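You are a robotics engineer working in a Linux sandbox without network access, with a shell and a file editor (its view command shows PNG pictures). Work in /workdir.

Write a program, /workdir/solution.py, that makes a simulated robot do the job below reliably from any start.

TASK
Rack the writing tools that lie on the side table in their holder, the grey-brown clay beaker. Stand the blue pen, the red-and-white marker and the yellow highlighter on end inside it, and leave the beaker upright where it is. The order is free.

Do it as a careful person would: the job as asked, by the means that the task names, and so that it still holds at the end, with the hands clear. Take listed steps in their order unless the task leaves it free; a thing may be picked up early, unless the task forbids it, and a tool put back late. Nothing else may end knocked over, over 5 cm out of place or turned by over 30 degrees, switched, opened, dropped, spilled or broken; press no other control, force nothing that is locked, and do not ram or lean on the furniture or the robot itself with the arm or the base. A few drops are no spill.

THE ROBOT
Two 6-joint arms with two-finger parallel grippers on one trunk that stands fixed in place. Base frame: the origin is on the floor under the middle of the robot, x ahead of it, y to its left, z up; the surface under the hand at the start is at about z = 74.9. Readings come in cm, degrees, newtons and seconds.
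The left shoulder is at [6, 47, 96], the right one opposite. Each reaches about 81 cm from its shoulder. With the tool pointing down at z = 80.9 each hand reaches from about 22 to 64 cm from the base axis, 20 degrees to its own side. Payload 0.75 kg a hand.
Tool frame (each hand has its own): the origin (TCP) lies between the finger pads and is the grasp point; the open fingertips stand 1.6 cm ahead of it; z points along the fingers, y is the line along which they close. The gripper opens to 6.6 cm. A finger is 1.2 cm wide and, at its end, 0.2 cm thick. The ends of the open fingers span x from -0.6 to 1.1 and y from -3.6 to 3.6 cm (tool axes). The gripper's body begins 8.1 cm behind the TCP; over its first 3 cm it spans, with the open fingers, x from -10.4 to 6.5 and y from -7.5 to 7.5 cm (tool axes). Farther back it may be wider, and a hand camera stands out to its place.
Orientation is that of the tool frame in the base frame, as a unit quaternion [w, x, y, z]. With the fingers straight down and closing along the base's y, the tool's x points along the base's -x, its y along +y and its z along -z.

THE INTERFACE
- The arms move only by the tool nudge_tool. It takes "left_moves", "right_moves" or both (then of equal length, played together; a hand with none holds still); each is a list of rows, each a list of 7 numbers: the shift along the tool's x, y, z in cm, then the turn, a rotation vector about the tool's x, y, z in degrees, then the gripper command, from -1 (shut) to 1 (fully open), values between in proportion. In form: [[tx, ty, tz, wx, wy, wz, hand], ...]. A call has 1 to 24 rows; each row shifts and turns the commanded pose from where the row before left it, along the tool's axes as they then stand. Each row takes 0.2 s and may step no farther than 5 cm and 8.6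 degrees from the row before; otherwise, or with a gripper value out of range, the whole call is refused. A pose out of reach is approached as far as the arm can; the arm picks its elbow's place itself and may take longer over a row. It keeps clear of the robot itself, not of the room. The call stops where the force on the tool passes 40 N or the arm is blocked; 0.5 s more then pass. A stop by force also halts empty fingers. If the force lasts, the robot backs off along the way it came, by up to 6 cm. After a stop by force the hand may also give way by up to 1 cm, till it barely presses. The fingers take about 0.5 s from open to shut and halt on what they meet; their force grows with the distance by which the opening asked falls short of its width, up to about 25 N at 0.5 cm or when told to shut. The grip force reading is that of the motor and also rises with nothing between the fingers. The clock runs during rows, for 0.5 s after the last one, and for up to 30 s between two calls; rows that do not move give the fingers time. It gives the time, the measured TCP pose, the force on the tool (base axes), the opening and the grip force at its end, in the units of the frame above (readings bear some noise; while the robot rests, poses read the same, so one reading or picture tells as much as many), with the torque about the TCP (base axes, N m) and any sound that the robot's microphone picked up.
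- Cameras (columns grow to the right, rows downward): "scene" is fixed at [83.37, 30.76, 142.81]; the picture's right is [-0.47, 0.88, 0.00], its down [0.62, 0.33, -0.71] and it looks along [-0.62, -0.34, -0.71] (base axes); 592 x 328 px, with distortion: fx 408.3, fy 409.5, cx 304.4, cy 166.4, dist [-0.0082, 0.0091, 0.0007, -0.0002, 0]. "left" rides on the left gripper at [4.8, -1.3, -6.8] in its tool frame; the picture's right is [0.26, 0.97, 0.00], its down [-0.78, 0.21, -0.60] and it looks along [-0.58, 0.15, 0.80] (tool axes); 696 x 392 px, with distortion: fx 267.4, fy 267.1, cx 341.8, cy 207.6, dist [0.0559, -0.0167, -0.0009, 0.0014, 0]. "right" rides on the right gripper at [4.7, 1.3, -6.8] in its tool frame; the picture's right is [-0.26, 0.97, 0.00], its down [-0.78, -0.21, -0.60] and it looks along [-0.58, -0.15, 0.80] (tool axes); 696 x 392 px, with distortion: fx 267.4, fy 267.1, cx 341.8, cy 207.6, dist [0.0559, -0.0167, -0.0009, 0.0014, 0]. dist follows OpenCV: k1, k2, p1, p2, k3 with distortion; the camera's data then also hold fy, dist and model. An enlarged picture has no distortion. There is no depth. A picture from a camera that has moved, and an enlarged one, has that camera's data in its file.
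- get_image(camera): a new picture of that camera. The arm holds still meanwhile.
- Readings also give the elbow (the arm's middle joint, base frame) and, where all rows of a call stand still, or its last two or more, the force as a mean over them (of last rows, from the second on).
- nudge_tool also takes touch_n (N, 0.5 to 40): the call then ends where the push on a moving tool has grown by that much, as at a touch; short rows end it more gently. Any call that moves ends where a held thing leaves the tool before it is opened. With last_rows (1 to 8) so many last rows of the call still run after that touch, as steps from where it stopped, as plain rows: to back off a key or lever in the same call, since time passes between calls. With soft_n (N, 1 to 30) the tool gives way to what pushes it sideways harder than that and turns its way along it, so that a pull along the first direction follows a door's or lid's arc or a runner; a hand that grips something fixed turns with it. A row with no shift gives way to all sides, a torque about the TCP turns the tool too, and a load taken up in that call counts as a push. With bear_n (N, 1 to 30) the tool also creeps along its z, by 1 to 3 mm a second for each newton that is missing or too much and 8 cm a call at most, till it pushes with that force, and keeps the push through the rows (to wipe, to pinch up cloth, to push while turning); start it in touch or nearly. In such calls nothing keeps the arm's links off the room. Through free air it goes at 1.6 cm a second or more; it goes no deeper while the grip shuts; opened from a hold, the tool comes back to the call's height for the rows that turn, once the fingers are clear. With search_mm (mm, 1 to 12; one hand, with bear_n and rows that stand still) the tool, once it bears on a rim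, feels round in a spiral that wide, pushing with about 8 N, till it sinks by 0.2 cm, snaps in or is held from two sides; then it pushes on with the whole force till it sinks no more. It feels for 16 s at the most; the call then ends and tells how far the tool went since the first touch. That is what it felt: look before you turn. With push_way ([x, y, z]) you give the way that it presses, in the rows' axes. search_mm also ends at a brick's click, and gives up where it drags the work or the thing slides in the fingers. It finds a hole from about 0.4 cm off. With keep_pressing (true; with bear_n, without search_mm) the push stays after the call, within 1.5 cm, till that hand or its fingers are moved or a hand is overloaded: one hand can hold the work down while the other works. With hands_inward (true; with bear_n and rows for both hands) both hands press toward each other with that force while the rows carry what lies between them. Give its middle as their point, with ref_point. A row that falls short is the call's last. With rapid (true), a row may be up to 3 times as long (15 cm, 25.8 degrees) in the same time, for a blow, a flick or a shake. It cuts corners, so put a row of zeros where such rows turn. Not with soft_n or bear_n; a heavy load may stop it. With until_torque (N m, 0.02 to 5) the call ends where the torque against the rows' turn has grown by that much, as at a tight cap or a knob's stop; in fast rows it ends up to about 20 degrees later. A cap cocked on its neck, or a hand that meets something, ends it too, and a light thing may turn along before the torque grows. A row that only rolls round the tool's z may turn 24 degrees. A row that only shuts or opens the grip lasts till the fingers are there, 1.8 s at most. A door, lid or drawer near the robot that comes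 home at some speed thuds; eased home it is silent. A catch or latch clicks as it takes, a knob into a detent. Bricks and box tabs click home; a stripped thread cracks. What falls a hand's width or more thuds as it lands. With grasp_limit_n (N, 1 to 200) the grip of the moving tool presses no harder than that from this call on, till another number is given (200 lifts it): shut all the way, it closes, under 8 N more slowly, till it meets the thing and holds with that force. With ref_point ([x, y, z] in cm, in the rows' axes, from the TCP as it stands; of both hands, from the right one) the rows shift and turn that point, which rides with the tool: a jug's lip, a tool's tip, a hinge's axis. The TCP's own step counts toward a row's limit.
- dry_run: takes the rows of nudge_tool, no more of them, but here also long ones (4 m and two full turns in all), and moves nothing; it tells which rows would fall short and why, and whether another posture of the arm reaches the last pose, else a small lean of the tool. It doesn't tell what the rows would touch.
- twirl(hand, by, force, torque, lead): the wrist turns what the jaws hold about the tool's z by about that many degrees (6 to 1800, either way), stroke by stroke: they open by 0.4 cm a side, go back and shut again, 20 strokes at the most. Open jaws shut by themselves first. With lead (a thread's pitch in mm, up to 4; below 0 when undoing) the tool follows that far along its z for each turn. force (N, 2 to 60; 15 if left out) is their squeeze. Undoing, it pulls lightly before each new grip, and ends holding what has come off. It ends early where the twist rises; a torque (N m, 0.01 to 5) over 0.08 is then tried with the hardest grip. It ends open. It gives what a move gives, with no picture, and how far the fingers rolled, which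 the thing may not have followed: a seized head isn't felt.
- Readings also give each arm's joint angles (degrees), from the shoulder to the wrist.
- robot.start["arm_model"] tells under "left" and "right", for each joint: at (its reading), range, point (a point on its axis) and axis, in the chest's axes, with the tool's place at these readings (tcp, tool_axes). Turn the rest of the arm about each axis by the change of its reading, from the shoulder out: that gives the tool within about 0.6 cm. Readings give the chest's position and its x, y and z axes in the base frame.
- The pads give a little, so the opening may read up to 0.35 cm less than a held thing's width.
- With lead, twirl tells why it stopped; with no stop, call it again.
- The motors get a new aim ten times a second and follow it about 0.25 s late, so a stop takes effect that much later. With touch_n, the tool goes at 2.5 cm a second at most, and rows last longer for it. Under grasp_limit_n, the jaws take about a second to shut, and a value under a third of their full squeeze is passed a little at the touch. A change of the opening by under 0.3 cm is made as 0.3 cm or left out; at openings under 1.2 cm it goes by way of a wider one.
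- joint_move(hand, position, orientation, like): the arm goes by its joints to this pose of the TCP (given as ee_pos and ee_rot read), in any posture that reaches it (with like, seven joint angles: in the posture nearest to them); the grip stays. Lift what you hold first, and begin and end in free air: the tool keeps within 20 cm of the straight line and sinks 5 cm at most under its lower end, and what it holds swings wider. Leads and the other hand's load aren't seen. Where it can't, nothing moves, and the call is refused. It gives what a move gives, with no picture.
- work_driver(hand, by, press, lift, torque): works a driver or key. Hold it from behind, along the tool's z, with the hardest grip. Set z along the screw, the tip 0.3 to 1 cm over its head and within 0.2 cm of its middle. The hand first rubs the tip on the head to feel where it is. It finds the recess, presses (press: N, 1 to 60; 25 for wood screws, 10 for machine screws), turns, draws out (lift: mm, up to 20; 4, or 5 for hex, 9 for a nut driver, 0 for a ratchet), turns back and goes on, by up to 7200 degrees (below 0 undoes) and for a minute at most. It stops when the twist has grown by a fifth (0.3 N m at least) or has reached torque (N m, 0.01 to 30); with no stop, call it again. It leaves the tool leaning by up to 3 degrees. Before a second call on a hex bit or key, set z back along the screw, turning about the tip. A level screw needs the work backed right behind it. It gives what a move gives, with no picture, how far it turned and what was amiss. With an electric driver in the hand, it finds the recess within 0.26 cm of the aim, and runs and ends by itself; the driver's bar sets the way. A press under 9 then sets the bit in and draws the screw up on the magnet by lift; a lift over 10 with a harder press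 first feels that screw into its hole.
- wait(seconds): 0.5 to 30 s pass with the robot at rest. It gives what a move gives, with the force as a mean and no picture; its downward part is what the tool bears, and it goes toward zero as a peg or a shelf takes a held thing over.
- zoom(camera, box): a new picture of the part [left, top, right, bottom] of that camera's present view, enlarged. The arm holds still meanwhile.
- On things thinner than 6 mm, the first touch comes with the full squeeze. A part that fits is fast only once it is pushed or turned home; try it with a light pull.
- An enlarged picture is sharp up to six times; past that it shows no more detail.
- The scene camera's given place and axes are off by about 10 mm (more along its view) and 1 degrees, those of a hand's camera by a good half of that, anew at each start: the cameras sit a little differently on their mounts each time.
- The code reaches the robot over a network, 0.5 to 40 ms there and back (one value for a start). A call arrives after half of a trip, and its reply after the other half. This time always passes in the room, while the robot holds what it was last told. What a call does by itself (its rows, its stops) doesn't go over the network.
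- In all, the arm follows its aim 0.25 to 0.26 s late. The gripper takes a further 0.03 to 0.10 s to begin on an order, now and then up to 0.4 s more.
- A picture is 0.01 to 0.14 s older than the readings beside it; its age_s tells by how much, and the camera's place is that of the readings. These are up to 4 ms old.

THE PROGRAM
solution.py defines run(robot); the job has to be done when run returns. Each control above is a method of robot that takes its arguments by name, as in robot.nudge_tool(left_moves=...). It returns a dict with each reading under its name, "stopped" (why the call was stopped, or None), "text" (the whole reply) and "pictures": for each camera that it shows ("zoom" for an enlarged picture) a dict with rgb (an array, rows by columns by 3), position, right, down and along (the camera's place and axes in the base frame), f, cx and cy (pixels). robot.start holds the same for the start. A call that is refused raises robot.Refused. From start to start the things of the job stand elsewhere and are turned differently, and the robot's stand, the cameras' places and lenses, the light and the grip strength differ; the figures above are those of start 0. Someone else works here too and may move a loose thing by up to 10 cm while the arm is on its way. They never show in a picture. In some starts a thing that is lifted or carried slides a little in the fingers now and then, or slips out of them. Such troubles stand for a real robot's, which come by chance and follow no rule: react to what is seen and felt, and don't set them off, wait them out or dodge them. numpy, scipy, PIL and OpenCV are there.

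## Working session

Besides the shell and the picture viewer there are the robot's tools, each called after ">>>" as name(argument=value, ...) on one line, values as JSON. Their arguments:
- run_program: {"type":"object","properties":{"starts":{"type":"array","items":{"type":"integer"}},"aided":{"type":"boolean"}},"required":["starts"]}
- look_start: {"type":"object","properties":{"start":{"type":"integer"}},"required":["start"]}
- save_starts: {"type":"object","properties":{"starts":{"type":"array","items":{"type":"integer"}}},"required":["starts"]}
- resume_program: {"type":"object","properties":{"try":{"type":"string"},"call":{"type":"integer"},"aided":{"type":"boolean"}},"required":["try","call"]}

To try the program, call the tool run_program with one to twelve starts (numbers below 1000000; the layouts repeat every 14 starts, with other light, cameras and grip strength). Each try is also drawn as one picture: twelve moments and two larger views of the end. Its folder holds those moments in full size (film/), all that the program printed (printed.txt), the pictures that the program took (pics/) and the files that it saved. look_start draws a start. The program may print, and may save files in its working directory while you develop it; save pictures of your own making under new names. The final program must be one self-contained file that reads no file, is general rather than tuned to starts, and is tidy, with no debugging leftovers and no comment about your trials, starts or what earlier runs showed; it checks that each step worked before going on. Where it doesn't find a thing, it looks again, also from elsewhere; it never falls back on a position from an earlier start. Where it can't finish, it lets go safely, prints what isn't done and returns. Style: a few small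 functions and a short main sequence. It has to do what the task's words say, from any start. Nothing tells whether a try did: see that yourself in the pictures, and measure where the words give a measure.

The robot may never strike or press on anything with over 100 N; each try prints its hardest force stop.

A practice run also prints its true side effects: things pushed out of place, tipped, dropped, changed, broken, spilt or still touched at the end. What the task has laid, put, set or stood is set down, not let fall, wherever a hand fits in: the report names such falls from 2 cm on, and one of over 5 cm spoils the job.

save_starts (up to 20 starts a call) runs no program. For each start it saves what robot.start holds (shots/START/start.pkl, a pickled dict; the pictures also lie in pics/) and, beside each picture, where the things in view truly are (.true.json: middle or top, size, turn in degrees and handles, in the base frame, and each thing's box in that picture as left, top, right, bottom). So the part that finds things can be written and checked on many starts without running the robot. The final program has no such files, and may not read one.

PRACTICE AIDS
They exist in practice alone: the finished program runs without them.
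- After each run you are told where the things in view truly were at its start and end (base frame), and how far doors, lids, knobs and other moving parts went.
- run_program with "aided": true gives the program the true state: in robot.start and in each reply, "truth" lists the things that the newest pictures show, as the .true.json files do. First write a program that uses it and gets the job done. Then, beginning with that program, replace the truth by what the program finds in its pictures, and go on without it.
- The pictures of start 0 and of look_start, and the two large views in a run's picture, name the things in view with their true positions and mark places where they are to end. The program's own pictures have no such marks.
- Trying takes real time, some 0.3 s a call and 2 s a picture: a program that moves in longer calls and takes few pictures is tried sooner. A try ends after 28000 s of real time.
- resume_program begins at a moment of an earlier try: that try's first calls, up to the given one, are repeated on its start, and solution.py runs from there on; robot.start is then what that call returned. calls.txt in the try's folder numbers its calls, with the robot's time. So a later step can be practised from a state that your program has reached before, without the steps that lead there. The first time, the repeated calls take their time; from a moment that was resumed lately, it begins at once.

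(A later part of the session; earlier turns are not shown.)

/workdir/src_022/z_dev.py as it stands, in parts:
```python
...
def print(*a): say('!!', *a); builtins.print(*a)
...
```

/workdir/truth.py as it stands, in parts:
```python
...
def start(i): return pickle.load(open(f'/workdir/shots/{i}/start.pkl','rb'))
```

View /workdir/runs/023_start121/film.png

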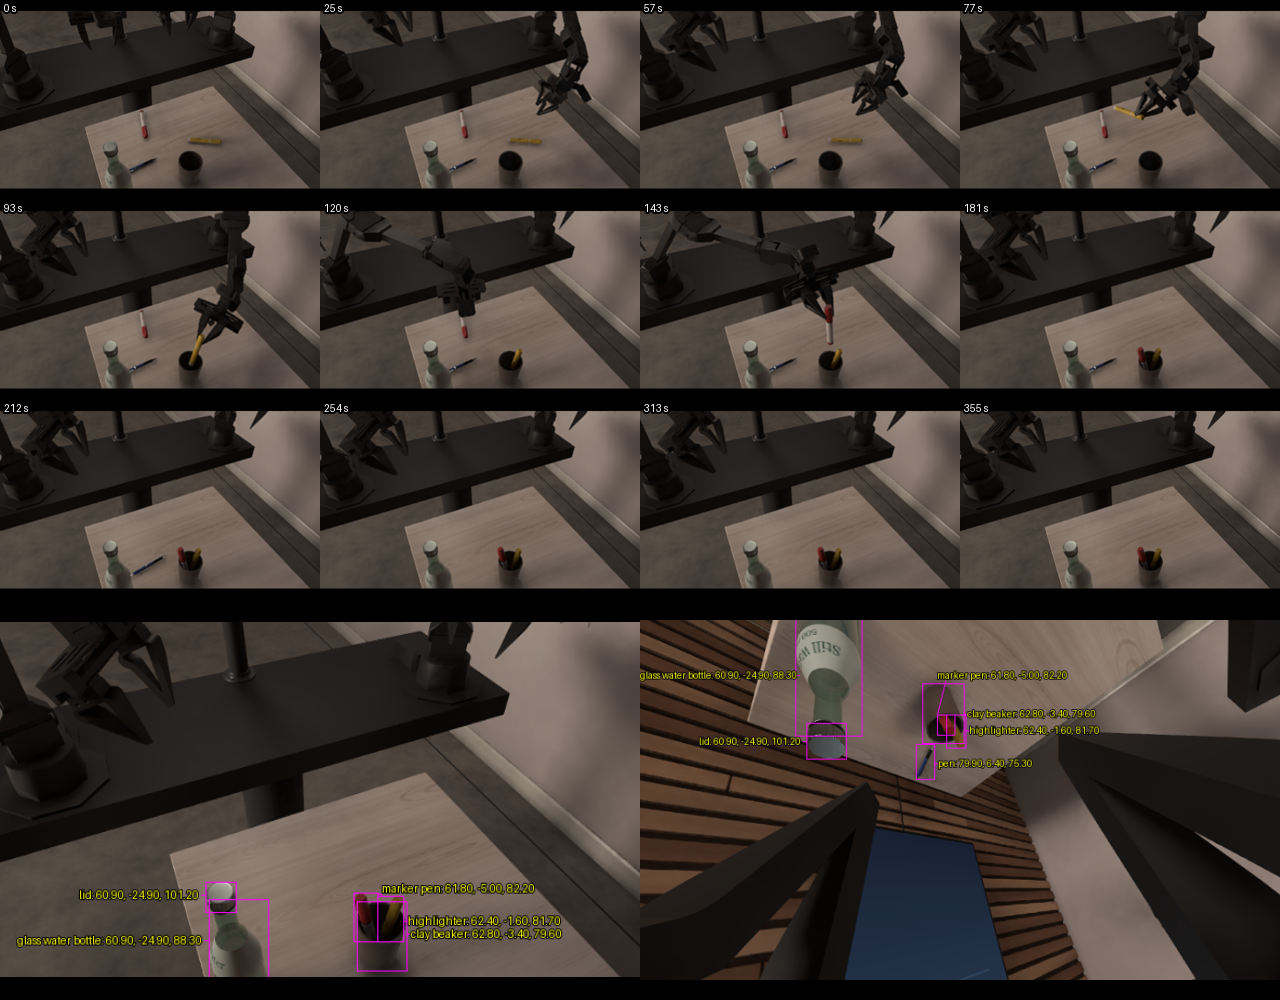

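```bash
cd /workdir && sed -n 420,800p solution.py
```

```text
# The hand's shape as balls (x, y, z, radius) in the tool frame; a finger's y counts from its pad.
FINGER_BALLS = np.array([(0, 0.1, 0.9, 0.7), (0, 0.3, -0.6, 1.2), (0, 0.6, -2.6, 1.9),
                         (1.5, 1.5, -5, 1.6), (-1.5, 1.5, -5, 1.6), (0, 1.5, -7, 2.2)])
PALM_BALLS = np.array([(x, y, -9.8, 1.9) for x in (-1.3, 1.3) for y in (-6, -3, 0, 3, 6)]
                      + [(-8, 0, -10.8, 3), (-4, 0, -12.5, 2), (5.2, 0, -7.4, 1.9),
                         (0, 0, -13.5, 3), (0, 0, -17, 3), (0, 0, -20, 3.3)])


@dataclass
class Grip:
    """A pen in a hand: its pose in the tool frame, gripped end first, and the order (1 or -1) of those ends."""
    pen: Thing
    pose: np.ndarray
    order: int

    def hand_pose(self, target, closing):
        """TCP and tool axes that put the pen at the target pose, the fingers closing along about that direction."""
        axes = frame(axis_of(target), closing) @ frame(axis_of(self.pose), Y).T
        return target[1] - axes @ self.pose[1], axes


class Arm:
    """Kinematics, readings and commanded pose (aim) of one arm."""

    def __init__(self, robot, side):
        self.robot, self.side, self.sign = robot, side, 1 if side == "right" else -1
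        self.shoulder = np.add(robot.start["chest position"], robot.start["arm_model"][side]["point"][1])
        self.offset = np.zeros(3)  # from where the hand is read to where it is seen
        self.trail = 0.6 * Z  # from the aim to where the soft joints come to rest
        self.mount = (0.65, np.zeros(3))  # the best result of camera_offset
        self.grip, self.other, self.opening = None, None, 6.6
        self.read(robot.start, halted=True)

    def read(self, reply, halted):
        self.tcp = reply[f"{self.side}_ee_pos"] + self.offset
        self.axes = Rotation.from_quat(np.roll(reply[f"{self.side}_ee_rot"], -1)).as_matrix()
        self.joints = np.delete(reply[f"{self.side}_joint angles"], 2)
        self.width, self.push = reply[f"{self.side}_width"], reply[f"{self.side}_contact_force"][2]
        if halted:
            self.aim, self.aim_axes = self.tcp, self.axes

    def look(self):
        view = View(self.robot, self.side)
        view.origin += self.offset + self.axes @ self.mount[1]
        return view

    def find_camera(self):
        """Shuts and opens the fingers before the hand's camera to learn how it sits, unless that is well known."""
        if self.mount[0] < 0.85:
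            self.set_opening(0, 4)
            shut = View(self.robot, self.side)
            self.set_opening(6.6)
            self.mount = best_of([self.mount, camera_offset(shut, View(self.robot, self.side), self.tcp, self.axes)])

    def correct(self, shift):
        """Takes the whole arm to stand so far from where it was thought to."""
        self.offset, self.shoulder, self.tcp, self.aim = np.add([self.offset, self.shoulder, self.tcp, self.aim], shift)

    def forward(self, q):
        """TCP, tool axes and elbow at the joint angles q."""
        waist = turn(Z, self.sign * q[0])
        elbow = self.shoulder + waist @ turn(Y, q[1] + ELBOW_BEND) @ Z * UPPER_ARM
        forearm = waist @ turn(Y, q[1] + q[2])
        axes = forearm @ turn(Z, self.sign * q[3]) @ turn(Y, q[4]) @ turn(Z, self.sign * q[5])
        return elbow + forearm[:, 2] * FOREARM + axes[:, 2] * HAND, axes, elbow

    def inverse(self, tcp, axes, spare=0):
        """Joint angles for the pose that keep so many degrees from their limits, or None."""
        wrist = tcp - HAND * axes[:, 2] - self.shoulder
        reach = norm(wrist)
        if not 10 < reach < UPPER_ARM + FOREARM:
            return None
        bearing, slope = np.degrees(np.arctan2(wrist[1], wrist[0])), angle(wrist, Z)
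        at_shoulder, at_wrist = (np.degrees(np.arccos((reach ** 2 + a ** 2 - b ** 2) / (2 * reach * a)))
                                 for a, b in ((UPPER_ARM, FOREARM), (FOREARM, UPPER_ARM)))
        rest = (turn(Z, bearing) @ turn(Y, slope + at_wrist)).T @ axes
        roll, spin = np.degrees(np.arctan2([rest[1, 2], rest[2, 1]], [rest[0, 2], -rest[2, 0]]))
        q = np.array([self.sign * bearing, slope - at_shoulder - ELBOW_BEND, at_shoulder + at_wrist + ELBOW_BEND,
                      self.sign * roll, angle(rest[:, 2], Z), self.sign * spin])
        return q if np.all((q > JOINT_LOW + spare) & (q < JOINT_HIGH - spare)) else None

    def balls(self, q, opening):
        """Middles and radii of balls that fill the fingers (first), the hand and the arm."""
        tcp, axes, elbow = self.forward(q)
        finger = FINGER_BALLS + [0, opening / 2, 0, 0]
        hand = np.vstack([finger, finger * [1, -1, 1, 1], PALM_BALLS])
        links = np.vstack(np.linspace([self.shoulder, tcp - HAND * axes[:, 2]], elbow, 8))
        return np.vstack([tcp + hand[:, :3] @ axes.T, links]), np.r_[hand[:, 3], np.full(len(links), 3.2)]

    def held_pose(self):
        return self.tcp + self.grip.pose @ self.axes.T

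    def play(self, steps):
        """Moves the aim by up to 24 short steps; raises Retry if the arm is stopped or loses what it holds."""
        rows = []
        for tcp, axes in steps:
            rows.append([*((tcp - self.aim) @ self.aim_axes), *twist(self.aim_axes, axes), self.opening / 3.3 - 1])
            self.aim, self.aim_axes = tcp, axes
        reply = self.robot.nudge_tool(**{f"{self.side}_moves": np.array(rows).tolist()})
        trouble = reply["stopped"] or ("now the measured" in reply["text"] and "the arm fell short")
        for arm in (self, self.other):
            arm.read(reply, halted=trouble)
        if self.grip and (self.width < 0.8 * self.grip.pen.radius or "left the tool" in reply["text"]):
            trouble, self.grip = f"the {self.grip.pen.name} slipped out", None
        if trouble:
            raise Retry(trouble)

    def follow(self, poses):
        """Moves the aim through the poses."""
        steps, stride = [], 2 if self.grip else 3
        for (start, start_axes), (tcp, axes) in zip([(self.aim, self.aim_axes), *poses], poses):
            rotation = twist(start_axes, axes)
            shares = np.linspace(0, 1, int(max(norm(tcp - start) / stride, norm(rotation) / 8)) + 2)[1:]
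            steps += [(start + share * (tcp - start), start_axes @ turn(rotation, share)) for share in shares]
        for first in range(0, len(steps), 24):
            self.play(steps[first:first + 24])

    def move(self, tcp, axes=None):
        axes = self.aim_axes if axes is None else axes
        if self.inverse(tcp, axes, -JOINT_RESERVE) is None:
            raise Retry("a pose is out of reach")
        self.follow([(tcp, axes)])

    def steer(self, tcp, axes, drop=0):
        """Moves down to the pose, making up for the way that the soft joints trail the aim.

        The hand sags on a level move, so any shift to the side is made drop cm higher up.
        """
        self.trail = self.trail + 0.7 * (self.tcp - self.aim - self.trail) * (FLAT + Z * (3 < self.push < 8))
        if drop:
            self.move(self.within_reach(tcp - self.trail, drop * Z, axes), axes)
        self.move(tcp - self.trail, axes)

    def lower(self, tcp, axes, step):
        """Goes down to the pose step by step. Returns False as soon as something holds the hand up."""
        def resistance():
            return 5 * (self.tcp[2] - self.aim[2]) + max(self.push, 5)

        free = np.inf
        for point in np.linspace(self.tcp, tcp, int(abs(self.tcp[2] - tcp[2]) / step) + 2)[1:]:
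            if self.push > 3:
                free = min(free, resistance())
            self.steer(point, axes)
            if resistance() > free + 8:
                return False
        return True

    def ease_off(self, lift):
        """Takes the push off what the hand has come down on."""
        self.move(self.aim * FLAT + (self.tcp[2] - self.trail[2] + lift) * Z)

    def set_opening(self, opening, rows=2):
        self.opening = opening
        self.follow([(self.aim, self.aim_axes)] * rows)

    def within_reach(self, tcp, up, axes):
        """The point so far up from tcp, lowered or drawn toward the shoulder as far as the reach demands."""
        inward = unit((self.shoulder - tcp) * FLAT)
        points = (tcp + share * up + back * inward for share in (1, 0.7, 0.4) for back in (0, 0.5, 1, 2, 4))
        return next((point for point in points if self.inverse(point, axes, -JOINT_RESERVE / 2) is not None), tcp)

    def rise(self, height, direction=Z):
        self.move(self.within_reach(self.aim, height * direction, self.aim_axes))


# ---------------------------------------------------------------- the room

class Room:
    """The two arms and what is known of the things on the table."""

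    def __init__(self, robot):
        self.robot = robot
        self.arms = [Arm(robot, side) for side in ("left", "right")]
        self.arms[1].other, self.arms[0].other = self.arms
        self.scene_eye = np.array(robot.start["pictures"]["scene"]["position"])
        self.poses, self.racked, self.handled = {}, set(), set()
        self.attempts = Counter()  # by pen
        self.misses = Counter()  # picks that failed, by pen and arm
        self.sightings = {}  # score and pose of each thing on the table as the scene camera had it
        self.resting_places = []  # poses in which a pen was seen on the table
        self.snags = []  # points in the beaker where a pen's tip was held up

    def place_beaker(self, foot):
        for pen in self.racked:
            self.poses[pen] = self.poses[pen] + foot - self.poses[BEAKER][0]
        self.poses[BEAKER] = np.array([foot, foot + BEAKER.length * Z])

    def distance(self, points, skip=()):
        """From each point to the nearest thing or to the robot's own deck."""
        gaps = [np.maximum(points[..., 0] - DECK_X, points[..., 2] - DECK_Z)]
        for thing, pose in self.poses.items():
            if thing is BEAKER:
                gaps.append(to_column(points, pose[0], thing.radius, thing.length))
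            elif thing is BOTTLE:
                gaps.append(np.minimum(to_column(points, pose[0], 3.4, 19), to_column(points, pose[0], 1.7, 27)) - 1)
            elif thing not in skip:
                gaps.append(to_segment(points, pose) - thing.radius)
        return np.min(gaps, 0)

    def clearance(self, arm, q, opening, skip=()):
        """Least gap from the arm to all but the skipped pens and their carrier; the fingers may touch the table."""
        middles, radii = arm.balls(q, opening)
        gaps = self.distance(middles, skip)
        if not arm.other.grip or arm.other.grip.pen not in skip:
            others, other_radii = arm.other.balls(arm.other.joints, 6.6)
            gaps = np.minimum(gaps, (norm(middles[:, None] - others) - other_radii).min(1) - 2)
        return min((gaps - radii).min(), (middles[:, 2] - radii - TABLE_Z)[2 * len(FINGER_BALLS):].min())

    def leeway(self, arm, q):
        """Least gap around the arm on its way, with its fingertips and what it holds."""
        tcp, axes, _ = arm.forward(q)
        load = tcp + (np.linspace(*arm.grip.pose, 8) if arm.grip else 1.6 * Z[None]) @ axes.T
        return min(self.clearance(arm, q, arm.opening), self.distance(load).min() - 1, load[:, 2].min() - TABLE_Z)


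def sight(arm, q, eye, target):
    """How far the arm stays from the line of sight."""
    middles, radii = arm.balls(q, 1.5)
    return (to_segment(middles, np.array([eye, target])) - radii).min()


def free_way(room, arm, start, goal):
    """Joint angles, a few degrees apart, that lead to the goal with as much room as can be found."""
    at_ends = np.array([room.leeway(arm, start), room.leeway(arm, goal)]) - 0.5
    for spread in np.linspace(0, 50, 500):
        via = (start + goal) / 2 + spread * RNG.normal(size=6) * [0.5, 0.6, 0.6, 1, 0.6, 1]
        via = np.clip(via, JOINT_LOW, JOINT_HIGH)
        path = np.vstack([np.linspace(a, b, int(abs(a - b).max() / 4) + 2)[1:] for a, b in ((start, via), (via, goal))])
        needed = np.minimum((at_ends + abs(path[:, None] - [start, goal]).max(2) / 15).min(1), 6 - spread / 15)
        if all(room.leeway(arm, q) > need for q, need in zip(path, needed)):
            return np.vstack([start, path])
    raise Retry(f"no free way for the {arm.side} arm")


def keep_over_table(room, arm, path):
    """Bends the way of a carried pen down and toward the middle of the things, away from the table's edges."""
    middle = np.mean([pose.mean(0) for pose in room.poses.values()], 0) * FLAT + TABLE_Z * Z
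    for _, i, way in itertools.product(range(25), range(1, len(path) - 1), (FLAT, Z)):
        tcp, axes, _ = arm.forward(path[i])
        q = arm.inverse(tcp + unit((middle - tcp - axes @ arm.grip.pose.mean(0)) * way), axes)
        if q is not None and abs(q - path[[i - 1, i + 1]]).max() < 6 and room.leeway(arm, q) > 6:
            path[i] = q


def travel(room, arm, goal):
    """Takes the arm, and what it holds, to the joint angles."""
    start = arm.inverse(arm.aim, arm.aim_axes, -JOINT_RESERVE)
    path = free_way(room, arm, arm.joints if start is None else start, goal)
    if arm.grip:
        keep_over_table(room, arm, path)
    arm.follow([arm.forward(q)[:2] for q in path[1:]])
    if abs(arm.joints - goal).max() > 25:
        arm.aim, arm.aim_axes = arm.tcp, arm.axes
        raise Retry(f"the {arm.side} arm did not arrive")


def watch(room, arm, target, afresh=False, aside=False):
    """Parks the hand high up with its camera on the target; afresh, at another place than now.

    It keeps to its own side, unless the other hand holds a pen that has to be seen across the last line of view.
    """
    other, options = arm.other, []
    aside, last_eye = aside or not other.grip, arm.tcp if afresh else room.scene_eye
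    for distance, bearing, height in itertools.product(range(27, 56, 4), range(65, 200, 10), (112, 118)):
        tcp = target * FLAT + distance * heading(-arm.sign * bearing) + height * Z
        axes = frame(target - tcp, Z) @ frame(Z - 0.2 * X - 0.1 * arm.sign * Y, -X).T
        q = arm.inverse(tcp, axes, 6)
        if q is None or (-arm.sign * tcp[1] < 14 and aside) or room.clearance(arm, q, 6.6) < 7:
            continue
        ray = tcp + axes @ CAMERA - target
        score = 3 * min(sight(arm, q, room.scene_eye, target), 9) - angle(ray, Z) - abs(bearing - 125) / 8
        if not aside:
            score += 0.7 * min(90 - abs(angle(ray * FLAT, (last_eye - target) * FLAT) - 90), 50)
            for point in target, *np.linspace(*other.held_pose(), 3)[1:]:
                score += 4 * min(sight(other, other.joints, target + ray, point), 4)
        if BOTTLE in room.poses:
            score += 4 * min(to_segment(np.linspace(target - 9 * Z, tcp, 30), room.poses[BOTTLE]).min(), 8)
        if afresh:
            score += 2 * min(angle(ray, last_eye - target), 25) + 15 * RNG.random()
        options.append((score, q))
    arm.opening = 6.6
    travel(room, arm, best_of(options, f"no place for the {arm.side} hand to look from")[1])


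def look_at_beaker(room):
    """Finds the beaker. Returns whole and close views from two or more places, shifted to agree on where it is."""
    watchers = [arm for arm in room.arms if not arm.grip]
    seen = [one for camera in ["scene"] + [arm.side for arm in watchers] for one in view_beaker(room.robot, camera)]
    for attempt, arm in enumerate(itertools.cycle(watchers)):
        agreed = max(([b for b in seen if norm(a[2] - b[2]) < 8] for a in seen), key=len, default=[])
        if len(agreed) >= 2:
            break
        if attempt == 3:
            raise Retry("the beaker is not seen standing on the table")
        watch(room, arm, seen[-1][2] + 9 * Z if seen else somewhere_on_table(), afresh=True)
        seen += view_beaker(room.robot, arm.side)
    wholes, closes, feet = zip(*agreed)
    room.place_beaker(np.mean(feet, 0) * FLAT + TABLE_Z * Z)
    for whole, close, foot in agreed:
        whole.origin = close.origin = close.origin + room.poses[BEAKER][0] - foot
    return wholes, closes


def check_undisturbed(room):
    """Raises Retry if the scene camera shows that a thing in plain sight has left its place."""
    view = View(room.robot, "scene")
    for thing, (score, pose) in room.sightings.items():
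        if score > 0.45 and thing in room.poses:
            gap = min(sight(arm, arm.joints, view.origin, spot) for arm in room.arms for spot in np.linspace(*pose, 4))
            if gap > thing.radius + 2 and table_score(thing, view, pose[None])[0] < score / 3:
                raise Retry(f"the {thing.name} is not where it was")


def somewhere_on_table():
    return np.r_[WORK_AREA.mean(0) + RNG.uniform(-12, 8, 2), TABLE_Z]


def survey(room, afresh=False):
    """Parks the empty hands and finds everything anew that is not held."""
    target = room.poses[BEAKER][1] if BEAKER in room.poses else np.r_[WORK_AREA.mean(0), TABLE_Z]
    for arm in sorted(room.arms, key=lambda arm: arm.tcp[2]):
        if not arm.grip:
            if not room.poses:
                arm.find_camera()
            watch(room, arm, (target + somewhere_on_table()) / 2 if afresh else target, afresh, aside=True)
        if not arm.grip or norm(arm.offset) > 4.5:
            arm.correct(-arm.offset)
    wholes, closes = look_at_beaker(room)
    beaker, held = room.poses[BEAKER], [arm.grip.pen for arm in room.arms if arm.grip]
    for pen in [pen for pen in PENS if pen not in held]:
        last = room.poses.pop(pen, None)
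        lying, pose = locate(pen, wholes, beaker)
        standing, inside = find_in_beaker(pen, closes, beaker, last) if pen in room.handled else (0, None)
        if standing > max(0.2, 0.4 * lying) or (held and pen in room.racked):
            room.poses[pen] = inside
            room.racked.add(pen)
        else:
            room.racked.discard(pen)
            if lying:
                room.poses[pen] = pose
                room.resting_places.append(pose)
    score, pose = locate(BOTTLE, wholes, beaker)
    if score > 0.58:
        room.poses[BOTTLE] = pose
    view = View(room.robot, "scene")
    room.sightings = {thing: find_on_table(thing, view, pose.mean(0), 9)
                      for thing, pose in room.poses.items() if thing not in room.racked}


def locate(thing, views, beaker):
    """The summed score of the views that agree on the thing's pose on the table, and that pose or None."""
    found = [find_closely(thing, view) for view in views]
    found = [(score, pose) for score, pose in found if score > 0.25 and to_segment(beaker[0], pose) > 3]
    if not found:
        return 0, None
    scores, poses = map(np.array, zip(*found))
    middles = poses.mean(1)
    votes = scores * (norm(middles[:, None] - middles) < 3.5 + thing.radius)
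    weights = votes[np.argmax((votes ** 6).sum(1))]
    best = np.argmax(weights)
    return weights.sum(), poses[best] - middles[best] + np.average(middles, 0, weights ** 2)


# ---------------------------------------------------------------- planning

def grip_at(pen, order, lean, depth=1, aside=0):
    """The grip got on a lying pen when the hand leans back over the gripped end, fingertips on the table.

    The fingers take it at that share (depth) of the usual distance from the end, and it lies so far aside of them.
    """
    along, _, down = turn(Y, -lean).T
    corner = np.array([-0.6, 0, 1.6])
    head = Z * (corner @ down - pen.radius) / down[2] - along * pen.hold * depth + Y * aside
    return Grip(pen, np.array([head, head + along * pen.length]), order)


def pick_opening(pen):
    return 2 * pen.radius + 2.2


def table_pose(grip, lying, roll):
```

```bash
cd /workdir && sed -n 800,1125p solution.py
```

```text
def table_pose(grip, lying, roll):
    """Hand pose with the pen lying on the table, the hand rolled about it out of the upright."""
    along = axis_of(lying)
    return grip.hand_pose(lying, turn(along, roll) @ np.cross(along, Z))


def table_options(room, arm, grip, lying, tight=False):
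    """Ways (score, (roll, joints of a pose above)) for the arm to come down on the lying pen with this grip.

    In a tight spot the hand may roll farther, and a fingertip may wedge a neighbouring pen aside.
    """
    along, opening = axis_of(lying), pick_opening(grip.pen)
    skip = set(PENS) - room.racked if tight else [grip.pen]
    for roll in range(-40, 41, 8) if tight else range(-24, 25, 8):
        tcp, axes = table_pose(grip, lying, roll)
        up = unit(np.cross(axes[:, 1], along)) + along * max(0.45 - axes[:, 2] @ along, 0)  # keeps the pen in view
        low, at = arm.inverse(tcp - 1.5 * Z, axes), arm.inverse(tcp, axes)
        above = [q for height in (13, 10, 7) if (q := arm.inverse(tcp + height * up, axes)) is not None]
        if low is None or at is None or not above or abs(above[0] - low).max() > 70:
            continue
        gap = min(min(room.clearance(arm, q, opening, skip) for q in (at, above[-1])),
                  room.clearance(arm, above[0], 6.6, skip) - 2)
        jaws = [(x, y * opening, 1) for x in (-0.7, 0.7) for y in np.linspace(-0.5, 0.5, 9)]
        jaw_gap = room.distance(tcp + jaws @ axes.T, [grip.pen]).min()
        if gap > 0.3 and jaw_gap > -0.4:
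            score = 4 * np.log(min(gap, 4)) + 8 * min(jaw_gap - 1, 0) - (roll / 11) ** 2
            yield score + ease(low) + ease(above[0]) + len(above) / 2, (roll, above[0])


def ease(q):
    """0 where the joints have room to spare, less near their limits."""
    spare = np.minimum(q - JOINT_LOW, JOINT_HIGH - q)
    return -ramp(spare, np.array([10, 8, 25, 25, 15, 25]), 0) ** 2 @ [1, 2, 3, 1, 1, 1]


def slots(room, pen):
    """The best places (score, standing pose, entry point of the tip) for the pen, leaning on the rim all around.

    Places where it has to push another pen aside are left out as long as an arm can reach a clear one.
    """
    middle = room.poses[BEAKER][0] * FLAT
    rings = np.linspace(0.5, FLOOR_RADIUS - pen.radius - 0.25, 4)
    feet = np.vstack([radius * heading(np.arange(0, 360, 15)) for radius in rings])
    found, clear = [], []
    for side in heading(np.arange(0, 360, 30)):
        rim = side * (MOUTH_RADIUS - pen.radius - 0.35)
        foot, entry = np.tile(feet, (3, 1)), np.vstack([feet + share * (rim - feet) for share in (0, 0.3, 0.6)])
        tip, gate = middle + foot + FLOOR_Z * Z, middle + entry + RIM_Z * Z
        body = unit(middle + rim + RIM_Z * Z - tip) * pen.length
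        deep = np.vstack([np.linspace(tip, gate, 12), np.linspace(tip, tip + body, 16)])
        high = np.vstack([np.linspace(gate - Z, gate + 5 * Z, 7), np.linspace(gate, gate + body / 2, 7)])
        deep_gap, high_gap = np.full(len(tip), 0.7), np.minimum(MOUTH_RADIUS - pen.radius - norm(entry), 1.3)
        for other in room.racked:
            deep_gap = np.minimum(deep_gap, to_segment(deep, room.poses[other]).min(0) - other.radius - pen.radius)
            high_gap = np.minimum(high_gap, to_segment(high, room.poses[other]).min(0) - other.radius - pen.radius)
        score = 6 * (deep_gap + np.minimum(deep_gap, 0) + high_gap) - angle(body, Z) / 15
        if to_come := len(PENS) - 1 - len(room.racked):  # leave room for them, above all on the near side
            score -= to_come * norm(foot - 0.5 * side) + 4 * max(-side[0], 0)
        score -= np.maximum(32 - angle(body, room.scene_eye - tip - body), 0) / (3 + 4 * to_come)  # hard to see end on
        for snag in room.snags:
            score -= 5 * ramp(norm(deep - snag).min(0), 2, 0)
        best = np.argmax(score)
        if high_gap[best] > 0.3:
            found.append((score[best], np.array([tip[best] + body[best], tip[best]]), gate[best]))
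            if deep_gap[best] > -0.15 * (1 + room.attempts[pen]):
                clear.append(found[-1])
    return clear if any(any(rack_options(room, arm, grip_at(pen, 1, 18), clear)) for arm in room.arms) else found


def hover_height(room):
    """Height for a carried pen's tip that clears the beaker and the pens in it."""
    return max([RIM_Z] + [room.poses[pen][:, 2].max() for pen in room.racked])


def rack_options(room, arm, grip, places):
    """Ways (score, (standing pose, entry point, joints of a pose above)) to stand the gripped pen in the beaker."""
    rim, eye = room.poses[BEAKER][1], room.scene_eye
    inward = unit((arm.shoulder - rim) * FLAT)
    for (merit, standing, gate), closing in itertools.product(places, heading(np.arange(0, 360, 10))):
        tcp, axes = grip.hand_pose(standing, closing)
        down = arm.inverse(tcp, axes, 1)
        entering = None if down is None else arm.inverse(tcp + gate - standing[1] + 2 * Z, axes, 1)
        if entering is None or np.abs(entering - down).max() > 50:
            continue
        over = tcp + gate - standing[1] + (hover_height(room) - RIM_Z) * Z
        above = [q for back in (0, 2, 4) if (q := arm.inverse(over + 5.5 * Z + back * inward, axes)) is not None]
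        if not above or arm.inverse(over + Z, axes) is None:
            continue
        gaps = [room.clearance(arm, q, 2 * grip.pen.radius + 1, [grip.pen])
                for q in (down, (2 * down + entering) / 3, entering, above[0])]
        low_gap, high_gap = min(gaps[:2]), min(gaps[2:])
        if low_gap < -0.4 or high_gap < 1.5:
            continue
        middles, radii = arm.balls(down, 0)
        palm_gap = (room.distance(middles, [grip.pen]) - radii)[2 * len(FINGER_BALLS):].min()
        view = min(sight(arm, entering, eye, rim), sight(arm, entering, eye, gate + 6 * Z) + 1, 3.5)
        score = merit + 4 * min(low_gap, 0.8) + min(palm_gap, high_gap, 4) + view + ease(down) + ease(entering)
        if palm_gap > 1.2:
            yield score + len(above) / 2 - abs(down[3]) / 100, (standing, gate, above[0])


def pick_options(room, pen, pose):
    """Ways (score, (arm, grip, roll, joints above)) to take the lying pen; the best are those that can rack it too."""
    places = slots(room, pen)
    for arm, order, lean in itertools.product(room.arms, (1, -1), (27, 18, 9, 1)):
        grip = grip_at(pen, order, lean)
        if ways := list(table_options(room, arm, grip, pose[::order])):
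            score, way = best_of(ways)
            score += max((option[0] for option in rack_options(room, arm, grip, places)), default=-15)
            yield score + lean / 20 - room.misses[pen, arm] * RNG.uniform(9, 13), (arm, grip, *way)


def tight_options(room, pen, pose):
    """Further such ways for a pen that lies far off or against something."""
    leans, depths, shifts = (50, 38, 27, 14, 1), (1, 0.65), (0, 1.1, -1.1)
    for arm, order, lean, depth, aside in itertools.product(room.arms, (1, -1), leans, depths, shifts):
        grip = grip_at(pen, order, lean, depth, aside)
        for score, way in table_options(room, arm, grip, pose[::order], tight=True):
            score += 6 * depth - abs(aside) - ((lean - 20) / 20) ** 2
            yield score - room.misses[pen, arm] * RNG.uniform(2, 6), (arm, grip, *way)


# ---------------------------------------------------------------- steps

def check_pen(room, arm, grip):
    """The pen's pose as the hand's camera has it; raises Retry if it is not where the grip was planned for.

    A pen that seems to lie too high or too low tells how far from the fingertips the camera sits.
    """
    pen, planned, view = grip.pen, room.poses[grip.pen], arm.look()
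    score, seen = find_below(pen, view, planned)
    same = 1 if angle(axis_of(seen), axis_of(planned)) < 90 else -1
    if score < 0.3 or norm(seen[::same] - planned).max() > 6 or angle(axis_of(seen[::same]), axis_of(planned)) > 22:
        raise Retry(f"the {pen.name} is not where it was")
    grip.order *= same
    slide = at_height(seen[0], arm.tcp - view.origin, planned[0, 2]) - seen[0]
    arm.mount = arm.mount[0], arm.mount[1] + slide @ arm.axes
    return seen + slide


def aim_at_pen(room, arm, grip, roll):
    """Brings the open fingers down over the pen, guided by the hand's own camera. Returns the pose to grip in."""
    pen = grip.pen
    arm.find_camera()
    seen = check_pen(room, arm, grip)
    check_undisturbed(room)
    arm.correct((room.poses[pen] - seen).mean(0))
    seen += arm.offset
    arm.set_opening(pick_opening(pen))
    for height in (4.5, 2.5, 2.5, 2.5):
        tcp, axes = table_pose(grip, seen[::grip.order], roll)
        arm.steer(tcp + height * Z, axes, drop=3)
        view = arm.look()
        score, seen = track_on_table(pen, view, seen)
        tcp, axes = table_pose(grip, seen[::grip.order], roll)
        if score < 0.05:
            break
        if height < 3 and norm((tcp - arm.tcp) * FLAT @ axes * (1 + Y * abs(grip.pose[0]))) < 0.8:
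            return tcp, axes
    raise Retry(f"the {pen.name} is not under the fingers")


def pick(room, arm, grip, roll, above):
    """Takes the pen off the table."""
    pen = grip.pen
    room.misses[pen, arm] += 1
    travel(room, arm, above)
    tcp, axes = aim_at_pen(room, arm, grip, roll)
    arm.lower(tcp - 2.5 * Z, axes, 0.6)
    sink = abs(axes[2, 1]) * (pick_opening(pen) / 2 - pen.radius)
    arm.ease_off(0.3)
    arm.opening = 2 * pen.radius + 0.4
    arm.move(arm.aim - 1.5 * sink * Z)
    arm.set_opening(0)
    if not 1.2 * pen.radius < arm.width < 2.6 * pen.radius:
        arm.set_opening(pick_opening(pen))
        raise Retry(f"the fingers missed the {pen.name}")
    arm.grip = Grip(pen, grip.pose * (X + Z), grip.order)
    room.handled.add(pen)
    room.misses[pen, arm] = room.misses[pen, arm.other] = 0
    del room.poses[pen]
    arm.rise(8)
    arm.correct(-arm.offset)


def measure_grip(room, arm, head_doubt, tip_doubt):
    """Corrects arm and grip so that the pen is read where it is seen against the beaker. Returns the tip's shift."""
    beaker, grip, expected, views = room.poses[BEAKER], arm.grip, arm.held_pose(), []
    order = slice(None, None, grip.order)
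    for attempt, camera in enumerate(["scene"] + 4 * [arm.other.side]):
        if attempt > 1:
            watch(room, arm.other, beaker[1], afresh=True)
        for whole, _, foot in view_beaker(room.robot, camera, beaker[0]):
            if norm(foot - beaker[0]) < 8:
                whole.origin = whole.origin + beaker[0] - foot
                views.append(whole.closer(expected.mean(0), 9 + 2 * tip_doubt))
        support, seen = find_in_hand(grip.pen, views, beaker, expected[order], (head_doubt, tip_doubt)[order])
        if support > (0.26 if attempt < 2 and expected[1, 2] > RIM_Z + 1 else 0.1):
            at_head, at_tip = seen[order] - expected
            arm.correct((at_head + (at_tip - at_head) * grip.pen.hold / grip.pen.length) * FLAT)
            grip.pose = (seen[order] - arm.tcp) @ arm.axes
            return norm(at_tip)
    raise Retry(f"the {grip.pen.name} is not seen over the beaker")


def tip_pose(arm, tip, direction):
    """Hand pose near the present one that puts the held pen's tip there, pointing that way."""
    axes = swing(arm.aim_axes @ axis_of(arm.grip.pose), direction) @ arm.aim_axes
    return tip - axes @ arm.aim_axes.T @ arm.axes @ arm.grip.pose[1], axes


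def enter_beaker(room, arm, gate, direction):
    """Brings the held pen's tip over its entry point, checked in the pictures, and down into the beaker's mouth."""
    check_undisturbed(room)
    measure_grip(room, arm, 2.5, 2.5)
    for _ in range(5):
        arm.steer(*tip_pose(arm, gate * FLAT + (hover_height(room) + 1.3) * Z, direction), drop=3.5)
        measure_grip(room, arm, 0.8, 0.8)
        if norm((arm.held_pose()[1] - gate) * FLAT) < 0.45:
            return arm.lower(*tip_pose(arm, gate - 0.5 * Z, direction), 1.5) and measure_grip(room, arm, 0.6, 0.6) < 1.2
    raise Retry(f"the {arm.grip.pen.name} does not come to rest over the beaker")


def rack(room, arm, standing, gate, above):
    """Stands the held pen in the beaker and lets go."""
    pen, direction = arm.grip.pen, axis_of(standing)
    travel(room, arm, above)
    watch(room, arm.other, room.poses[BEAKER][1])
    if enter_beaker(room, arm, gate, direction) and arm.lower(*tip_pose(arm, (gate + standing[1]) / 2, direction), 1):
        with carrying_on():
            measure_grip(room, arm, 0.8, 0.3)
        arm.lower(*tip_pose(arm, standing[1], direction), 1)
    if arm.held_pose()[1, 2] > FLOOR_Z + 1.5:
        room.snags.append(arm.held_pose()[1])
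        raise Retry(f"the {pen.name} met something on its way into the beaker")
    let_go(room, arm, 1.2)
    arm.rise(8, -direction)
    arm.rise(4, Z - arm.aim_axes[:, 2] * FLAT)


def let_go(room, arm, play):
    grip, pose = arm.grip, arm.held_pose()
    arm.ease_off(0.8)
    arm.grip, room.poses[grip.pen] = None, pose[::grip.order]
    arm.set_opening(2 * grip.pen.radius + play, 3)


def free_spots(room, pen):
    """Lying poses at or between the places where things have been seen on the table, the roomiest first."""
    hull = cv2.convexHull(np.float32(np.vstack([*room.resting_places, room.poses[BEAKER]])[:, :2]))
    middles = np.column_stack([RNG.uniform(hull.min((0, 1)), hull.max((0, 1)), (600, 2)), np.zeros(600)])
    poses = pose_from(middles, heading(RNG.uniform(0, 360, 600)), pen.length)
    poses = resting(pen, np.vstack([poses, room.resting_places, np.flip(room.resting_places, 1)]))
    inset = np.array([min(cv2.pointPolygonTest(hull, tuple(end[:2]), True) for end in pose) for pose in poses])
    gaps = room.distance(np.linspace(poses[:, 0], poses[:, 1], 10)).min(0)
    return [poses[i] for i in np.argsort(-np.minimum(gaps, 9) - np.minimum(inset, 3)) if inset[i] > -1 and gaps[i] > 2]


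def lay_down(room, arm):
    """Lays the held pen on the table, if possible where one of the arms can rack it from."""
    grip, options = arm.grip, []
    for lying in free_spots(room, grip.pen):
        if ways := list(table_options(room, arm, grip, lying)):
            handy = any(score > 10 for score, _ in pick_options(room, grip.pen, lying[::grip.order]))
            options.append((handy, (lying, *best_of(ways)[1])))
            if handy or len(options) == 12:
                break
    _, (lying, roll, above) = best_of(options, f"no place to lay the {grip.pen.name} down")
    travel(room, arm, above)
    tcp, axes = table_pose(grip, lying, roll)
    arm.steer(tcp + 3.5 * Z, axes, drop=3)
    arm.lower(tcp - 3 * Z, axes, 0.6)
    let_go(room, arm, 1.5)
    arm.rise(8)


def put_away(room, pen):
    """Picks the pen up and racks it, unless it has to be laid down first and taken with another grip or arm."""
    options = list(pick_options(room, pen, room.poses[pen])) or tight_options(room, pen, room.poses[pen])
    _, (arm, *way) = best_of(options, f"the {pen.name} cannot be reached")
    room.snags = []
    pick(room, arm, *way)
    for _ in range(4):
        with carrying_on():
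            check_undisturbed(room)
            if not (ways := list(rack_options(room, arm, arm.grip, slots(room, pen)))):
                return
            rack(room, arm, *best_of(ways)[1])
        if not arm.grip:
            return
        arm.rise(max(hover_height(room) + 5 - arm.held_pose()[1, 2], 1))
        survey(room)


def free_hands(room):
    """Lifts the hands from among the things and lays down what they still hold."""
    for arm in room.arms:
        if arm.tcp[2] < RIM_Z + 8:
            with carrying_on():
                arm.rise(10)
        if arm.grip:
            lay_down(room, arm)


def run(robot):
    room, afresh = Room(robot), False
    for _ in range(20):
        with carrying_on():
            free_hands(room)
            survey(room, afresh)
            if len(room.racked) == len(PENS):
                print("The pen, the marker and the highlighter stand in the beaker.")
                return
            lying = [pen for pen in PENS if pen in room.poses and pen not in room.racked]
            afresh = not lying or (BOTTLE not in room.poses and not afresh)
            if not afresh:
                pen = min(lying, key=lambda pen: room.attempts[pen] // 3)
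                room.attempts[pen] += 1
                put_away(room, pen)
    with carrying_on():
        free_hands(room)
        survey(room)
    print("Not seen standing in the beaker:", ", ".join(pen.name for pen in PENS if pen not in room.racked) or "none")
```

```bash
cd /workdir && cat lg.sh; head -c 1500 runs/023_start121/calls.txt; echo; grep -n -i -E "left the|leaves|slip|thud|stopp" runs/023_start121/calls.txt | cut -c1-300 | head -20; ls runs/023_start121/pics | wc -l
```

```text
#!/bin/bash
# lg.sh run from to [v]
if [ -n "$4" ]; then F="ZZZZ"; else F="beaker[01] |locate|  move|notice|travel|stops so far"; fi
awk -v a=$2 -v b=$3 '$1>=a && $1<=b' runs/$1/out.txt | grep -v -E "$F" | cut -c1-210
1 1.7 s nudge_tool
2 1.7 s zoom
3 3.1 s nudge_tool
4 3.1 s zoom
5 7.8 s nudge_tool
6 9.6 s nudge_tool
7 9.6 s zoom
8 10.9 s nudge_tool
9 11.0 s zoom
10 15.2 s nudge_tool
11 15.2 s zoom
12 15.3 s zoom
13 15.5 s zoom
14 15.6 s zoom
15 15.8 s zoom
16 15.9 s zoom
17 16.2 s zoom
18 16.5 s zoom
19 16.8 s zoom
20 17.1 s zoom
21 17.5 s zoom
22 17.8 s zoom
23 18.2 s zoom
24 18.4 s zoom
25 18.7 s zoom
26 19.0 s zoom
27 19.1 s zoom
28 19.2 s zoom
29 19.3 s zoom
30 25.5 s nudge_tool
31 25.5 s zoom
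32 25.7 s zoom
33 26.9 s nudge_tool
34 28.0 s nudge_tool
35 28.9 s nudge_tool
36 28.9 s zoom
37 29.7 s nudge_tool
38 30.7 s nudge_tool
39 30.7 s zoom
40 31.5 s nudge_tool
41 32.2 s nudge_tool
42 32.9 s nudge_tool
43 33.7 s nudge_tool
44 34.4 s nudge_tool
45 35.1 s nudge_tool
46 36.3 s nudge_tool
47 37.5 s nudge_tool
48 39.6 s nudge_tool
49 40.9 s nudge_tool
50 45.9 s nudge_tool
51 47.7 s nudge_tool
52 47.7 s zoom
53 47.8 s zoom
54 47.9 s zoom
55 48.0 s zoom
56 48.1 s zoom
57 48.3 s zoom
58 48.5 s zoom
59 48.8 s zoom
60 49.6 s zoom
61 49.9 s zoom
62 50.2 s zoom
63 50.5 s zoom
64 50.6 s zoom
65 50.7 s zoom
66 50.8 s zoom
67 57.3 s nudge_tool
68 57.3 s zoom
69 57.5 s zoom
70 58.7 s nudge_tool
71 59.8 s nudge_tool
72 60.7 s nudge_tool
73 60.7 s zoom
74 61.5 s nudge_tool
75 62.4 s nudge_tool
76 62.5 s zoom
77 63.3 s nudge_tool
78 64.0 s nudge_tool
79 64.7 s nudge_tool
80 65.4 s nudge_tool
81 66.2 s nudge_tool
82 66.9 s nudge_tool
83 67.6 s nudge_tool
84 68.7 s nudge_tool
85 70.2 s nudge_tool
86 70.3
912
```

```bash
cd /workdir && awk '$2>=180 && $2<=256' runs/023_start121/calls.txt | awk '{printf "%s:%s:%s  ", $1,$2,substr($4,1,1)} END{print ""}' | fold -w 200; ls runs/023_start121/pics | tail -4; cat show.py; cat build.sh; sed -n 1,200p src/z_dev.py
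```

```text
232:180.4:z  233:180.7:z  234:181.1:z  235:182.0:z  236:182.3:z  237:182.6:z  238:182.7:z  239:182.9:z  240:183.0:z  241:187.6:n  242:187.7:z  243:187.9:z  244:189.1:n  245:190.3:n  246:191.2:n  247:1
91.2:z  248:192.0:n  249:193.0:n  250:193.0:z  251:193.8:n  252:194.5:n  253:195.2:n  254:196.0:n  255:196.7:n  256:197.4:n  257:198.7:n  258:199.8:n  259:201.3:n  260:201.3:z  261:204.3:n  262:205.6:
n  263:208.6:n  264:209.6:n  265:209.6:z  266:209.8:z  267:209.9:z  268:210.0:z  269:210.1:z  270:210.3:z  271:210.5:z  272:210.8:z  273:211.1:z  274:211.8:z  275:212.2:z  276:212.6:z  277:213.5:z  27
8:213.8:z  279:214.2:z  280:214.9:z  281:215.0:z  282:215.2:z  283:215.3:z  284:220.4:n  285:220.4:z  286:220.7:z  287:221.8:n  288:222.9:n  289:223.9:n  290:223.9:z  291:224.7:n  292:225.6:n  293:225
.6:z  294:226.4:n  295:227.2:n  296:227.9:n  297:228.6:n  298:229.3:n  299:230.1:n  300:231.3:n  301:232.4:n  302:233.9:n  303:233.9:z  304:240.3:n  305:245.2:n  306:251.0:n  307:252.7:n  308:253.7:n 
 309:253.7:z  310:253.8:z  311:253.9:z  312:254.0:z  313:254.1:z  314:254.2:z  315:254.4:z  316:254.7:z  317:254.9:z  318:255.6:z  319:255.9:z  
661_zoom.json
661_zoom.png
662_zoom.json
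662_zoom.png
"""show.py cols width run:idx,idx ... | run:regex   -> pics/a.png with the fits drawn"""
import glob
exec(''.join(open(f).read() for f in sorted(glob.glob('/workdir/src/[a-e]_*.py'))))
def note(*a,**k):pass
def say(*a):pass
from lm import *
TH={t.name:t for t in (*PENS,BEAKER,BOTTLE)}
def mkview(v):
    pic=dict(v['pic']);pic['rgb']=np.ascontiguousarray(cv2.imdecode(pic['rgb'],1)[...,::-1])
    class R:
        start={'pictures':{v['camera']:pic}}
        def zoom(s,**k):return {'pictures':{'zoom':pic}}
    w=View(R(),v['camera']);w.origin,w.axes=v['origin'],v['axes'];return w
def load(run): return pickle.load(open(f'/workdir/runs/{run}/log.pkl','rb'))
if __name__=='__main__':
    ims=[];W=int(sys.argv[2])
    for arg in sys.argv[3:]:
        run,sel=arg.split(':');L=load(run)
        idx=[int(i) for i in sel.split(',')] if sel[0].isdigit() else [i for i,e in enumerate(L) if re.search(sel,f"{e['tag']} {e['thing']}")]
        for i in idx:
            e=L[i]
            for v in e['views']:
                w=mkview(v);im=w.picture['rgb'].copy()
                if e['thing']:draw(im,w,TH[e['thing']],e['pose'])
                else:
                    for p in w.project(e['pose']):cv2.circle(im,(int(p[0]),int(p[1])),1,(0,255,0))
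                if not os.environ.get('FULL'):h=im.shape[0];x=(im.shape[1]-h)//2;im=im[:,x:x+h]
                ims.append((f"{run.split('start')[1]} #{i} {e['tag']} {v['camera']}",im))
    mont(ims,int(sys.argv[1]),'/workdir/pics/a.png',1,.6,(W,W if not os.environ.get('FULL') else W*9//16))
#!/bin/bash
cd /workdir
if [ "$1" = final ]; then cat src/[a-e]_*.py | grep -v '# dev$' > solution.py; else cat src/[a-e]_*.py src/z_dev.py > solution.py; fi
python3 -m py_compile solution.py && wc -l solution.py


import builtins, pickle, time
_LOG, _OUT, _TRUTH, _T = [], [], {}, [0]
_NM = {'pen': 'pen', 'marker': 'marker pen', 'highlighter': 'highlighter', 'beaker': 'clay beaker', 'bottle': 'glass water bottle'}
def _f(a):
    if isinstance(a, (float, np.floating)): return f'{a:.2f}'
    if isinstance(a, np.ndarray): return str((np.round(a, 1) + 0).tolist()).replace(' ', '')
    if isinstance(a, list): return '[' + ','.join(_f(x) for x in a) + ']'
    return str(a)
def say(*a): _OUT.append(f'{_T[0]:5.0f} ' + ' '.join(_f(x) for x in a))
def print(*a): say('!!', *a); builtins.print(*a)
def note(tag, views, thing, pose, **kw):
    t = _TRUTH.get(_NM[thing.name]) if thing else None
    extra = []
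    if t and pose is not None:
        extra = ['TRUE-err', pose.mean(0) - t['centre']]
        if 'rel' in kw: extra += ['REL-err', kw['rel'].mean(0) - (np.array(t['centre']) - _TRUTH['clay beaker']['centre'] + [0, 0, 4.7]), 'foot', t['foot_top_z'][0]]
    say(f'  #{len(_LOG)}', tag, thing and thing.name, [v.camera for v in views], *[x for k, v in kw.items() for x in (k, v)], *extra)
    _LOG.append(dict(tag=tag, thing=thing and thing.name, pose=pose, kw=kw, truth=dict(_TRUTH),
                     views=[dict(camera=v.camera, origin=v.origin, axes=v.axes, pic=v.picture) for v in views]))
class _Spy:
    def __init__(s, r): s.r = r; s.start = r.start; s.Refused = r.Refused
    def __getattr__(s, n):
        def call(**kw):
            r = getattr(s.r, n)(**kw)
            for t in r.get('truth', []):
                o = _TRUTH.get(t['name'])
                if o and t['name'] in ('clay beaker', 'glass water bottle') and (norm(np.subtract(t['centre'], o['centre'])) > .25 or abs(t['tilt'] - o['tilt']) > 2): say('!! TRUE moved', t['name'], t['centre'], t['tilt'])
                _TRUTH[t['name']] = t
            _T[0] = r.get('time_s', _T[0])
            if n == 'nudge_tool':
                for l in r['text'].split('\n'):
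                    if not l.startswith(('time_s', 'left_', 'right_', 'chest', 'left joints', 'right joints')): say('!! TEXT', l)
            return r
        return call
_run = run
def run(robot):
    t0 = time.process_time()
    try: _run(_Spy(robot))
    finally:
        say('cpu', time.process_time() - t0)
        open('out.txt', 'w').write('\n'.join(_OUT) + '\n')
        for e in _LOG:
            for v in e['views']:
                if v['pic']['rgb'].ndim == 3: v['pic']['rgb'] = cv2.imencode('.jpg', v['pic']['rgb'][..., ::-1], [1, 96, cv2.IMWRITE_JPEG_SAMPLING_FACTOR, cv2.IMWRITE_JPEG_SAMPLING_FACTOR_444])[1]
        pickle.dump(_LOG, open('log.pkl', 'wb'))
```

```bash
cd /workdir && cp solution.py final_022.py && cat > solution.py <<'E'
import cv2
def run(robot):
    print(robot.start["text"])
    for t in robot.start.get("truth", []): print(t["name"], t["centre"])
    for c in ("scene","right","left"):
        r = robot.get_image(camera=c)
        cv2.imwrite(f"look_{c}.png", r["pictures"][c]["rgb"][...,::-1])
        for t in r.get("truth", []): print(c, t["name"], t["centre"])
E
```

```text
(no output)
```

>>> resume_program(try="023_start121", call=304, aided=true)

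```text
start 121: the program ran to its end; ended at 240 s after 3 calls; force stops 0; side effects: pen is still touched; picture: runs/024_start121/film.png
truly, at the start (base frame, cm): pen middle [52.7, -17.1, 75.4], turned 94.0 degrees; clay beaker middle [62.8, -3.4, 79.6], turned -31.0 degrees; marker pen middle [35.8, -8.7, 75.8], turned -14.0 degrees; highlighter middle [52.9, 8.9, 75.7], turned 60.0 degrees; lid middle [60.9, -24.9, 101.2], turned -20.0 degrees; glass water bottle middle [60.9, -24.9, 88.3], turned -20.0 degrees
truly, at the end (base frame, cm): pen middle [56.6, -9.0, 105.4], turned 85.0 degrees; clay beaker middle [62.8, -3.4, 79.6], turned -31.0 degrees; marker pen middle [61.9, -5.0, 82.2], turned -152.0 degrees; highlighter middle [62.3, -1.6, 81.7], turned 98.0 degrees; lid middle [60.9, -24.9, 101.2], turned -20.0 degrees; glass water bottle middle [60.9, -24.9, 88.3], turned -20.0 degrees
time_s: 240.3
left_ee_pos: [46.6, 18.86, 117.86]
left_ee_rot: [0.184, 0.459, 0.856, -0.152]
left_contact_force: [-12.9, 7.2, -14.1]
left_torque: [-0.29, -0.26, 0.06]
left_width: 6.55
left_grasp_force: 0.0
left_joint angles: [27.8, 17.7, 0.0, 47.1, 17.4, 93.2, -24.3]
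left_elbow: [19.1, 40.09, 122.79]
right_ee_pos: [55.33, -6.38, 107.76]
right_ee_rot: [0.482, -0.369, 0.744, -0.278]
right_contact_force: [-4.5, -4.3, 3.1]
right_torque: [-0.1, 0.21, -0.37]
right_width: 0.76
right_grasp_force: 31.7
right_joint angles: [53.5, 34.8, 0.0, 58.7, -65.8, 58.4, 23.5]
right_elbow: [19.11, -29.31, 117.2]
right joints allow a turn about the tool's z of: [150.0, -200.0]
chest position: [-0.01, -0.01, 96.0]
chest axes: [[1.0, 0.0, 0.0], [0.0, 1.0, 0.0], [0.0, 0.0, 1.0]]
pen [56.6, -9.0, 105.4]
clay beaker [62.8, -3.4, 79.6]
marker pen [61.9, -5.0, 82.2]
highlighter [62.3, -1.6, 81.7]
lid [60.9, -24.9, 101.2]
glass water bottle [60.9, -24.9, 88.3]
scene pen [56.6, -9.0, 105.4]
scene clay beaker [62.8, -3.4, 79.6]
scene marker pen [61.9, -5.0, 82.2]
scene highlighter [62.3, -1.6, 81.7]
scene lid [60.9, -24.9, 101.2]
scene glass water bottle [60.9, -24.9, 88.3]
right pen [56.6, -9.0, 105.4]
right clay beaker [62.8, -3.4, 79.6]
right marker pen [61.9, -5.0, 82.2]
right highlighter [62.3, -1.6, 81.7]
right lid [60.9, -24.9, 101.2]
right glass water bottle [60.9, -24.9, 88.3]
left pen [56.6, -9.0, 105.4]
left clay beaker [62.8, -3.4, 79.6]
left marker pen [61.9, -5.0, 82.2]
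left highlighter [62.3, -1.6, 81.7]
left lid [60.9, -24.9, 101.2]
left glass water bottle [60.9, -24.9, 88.3]
```

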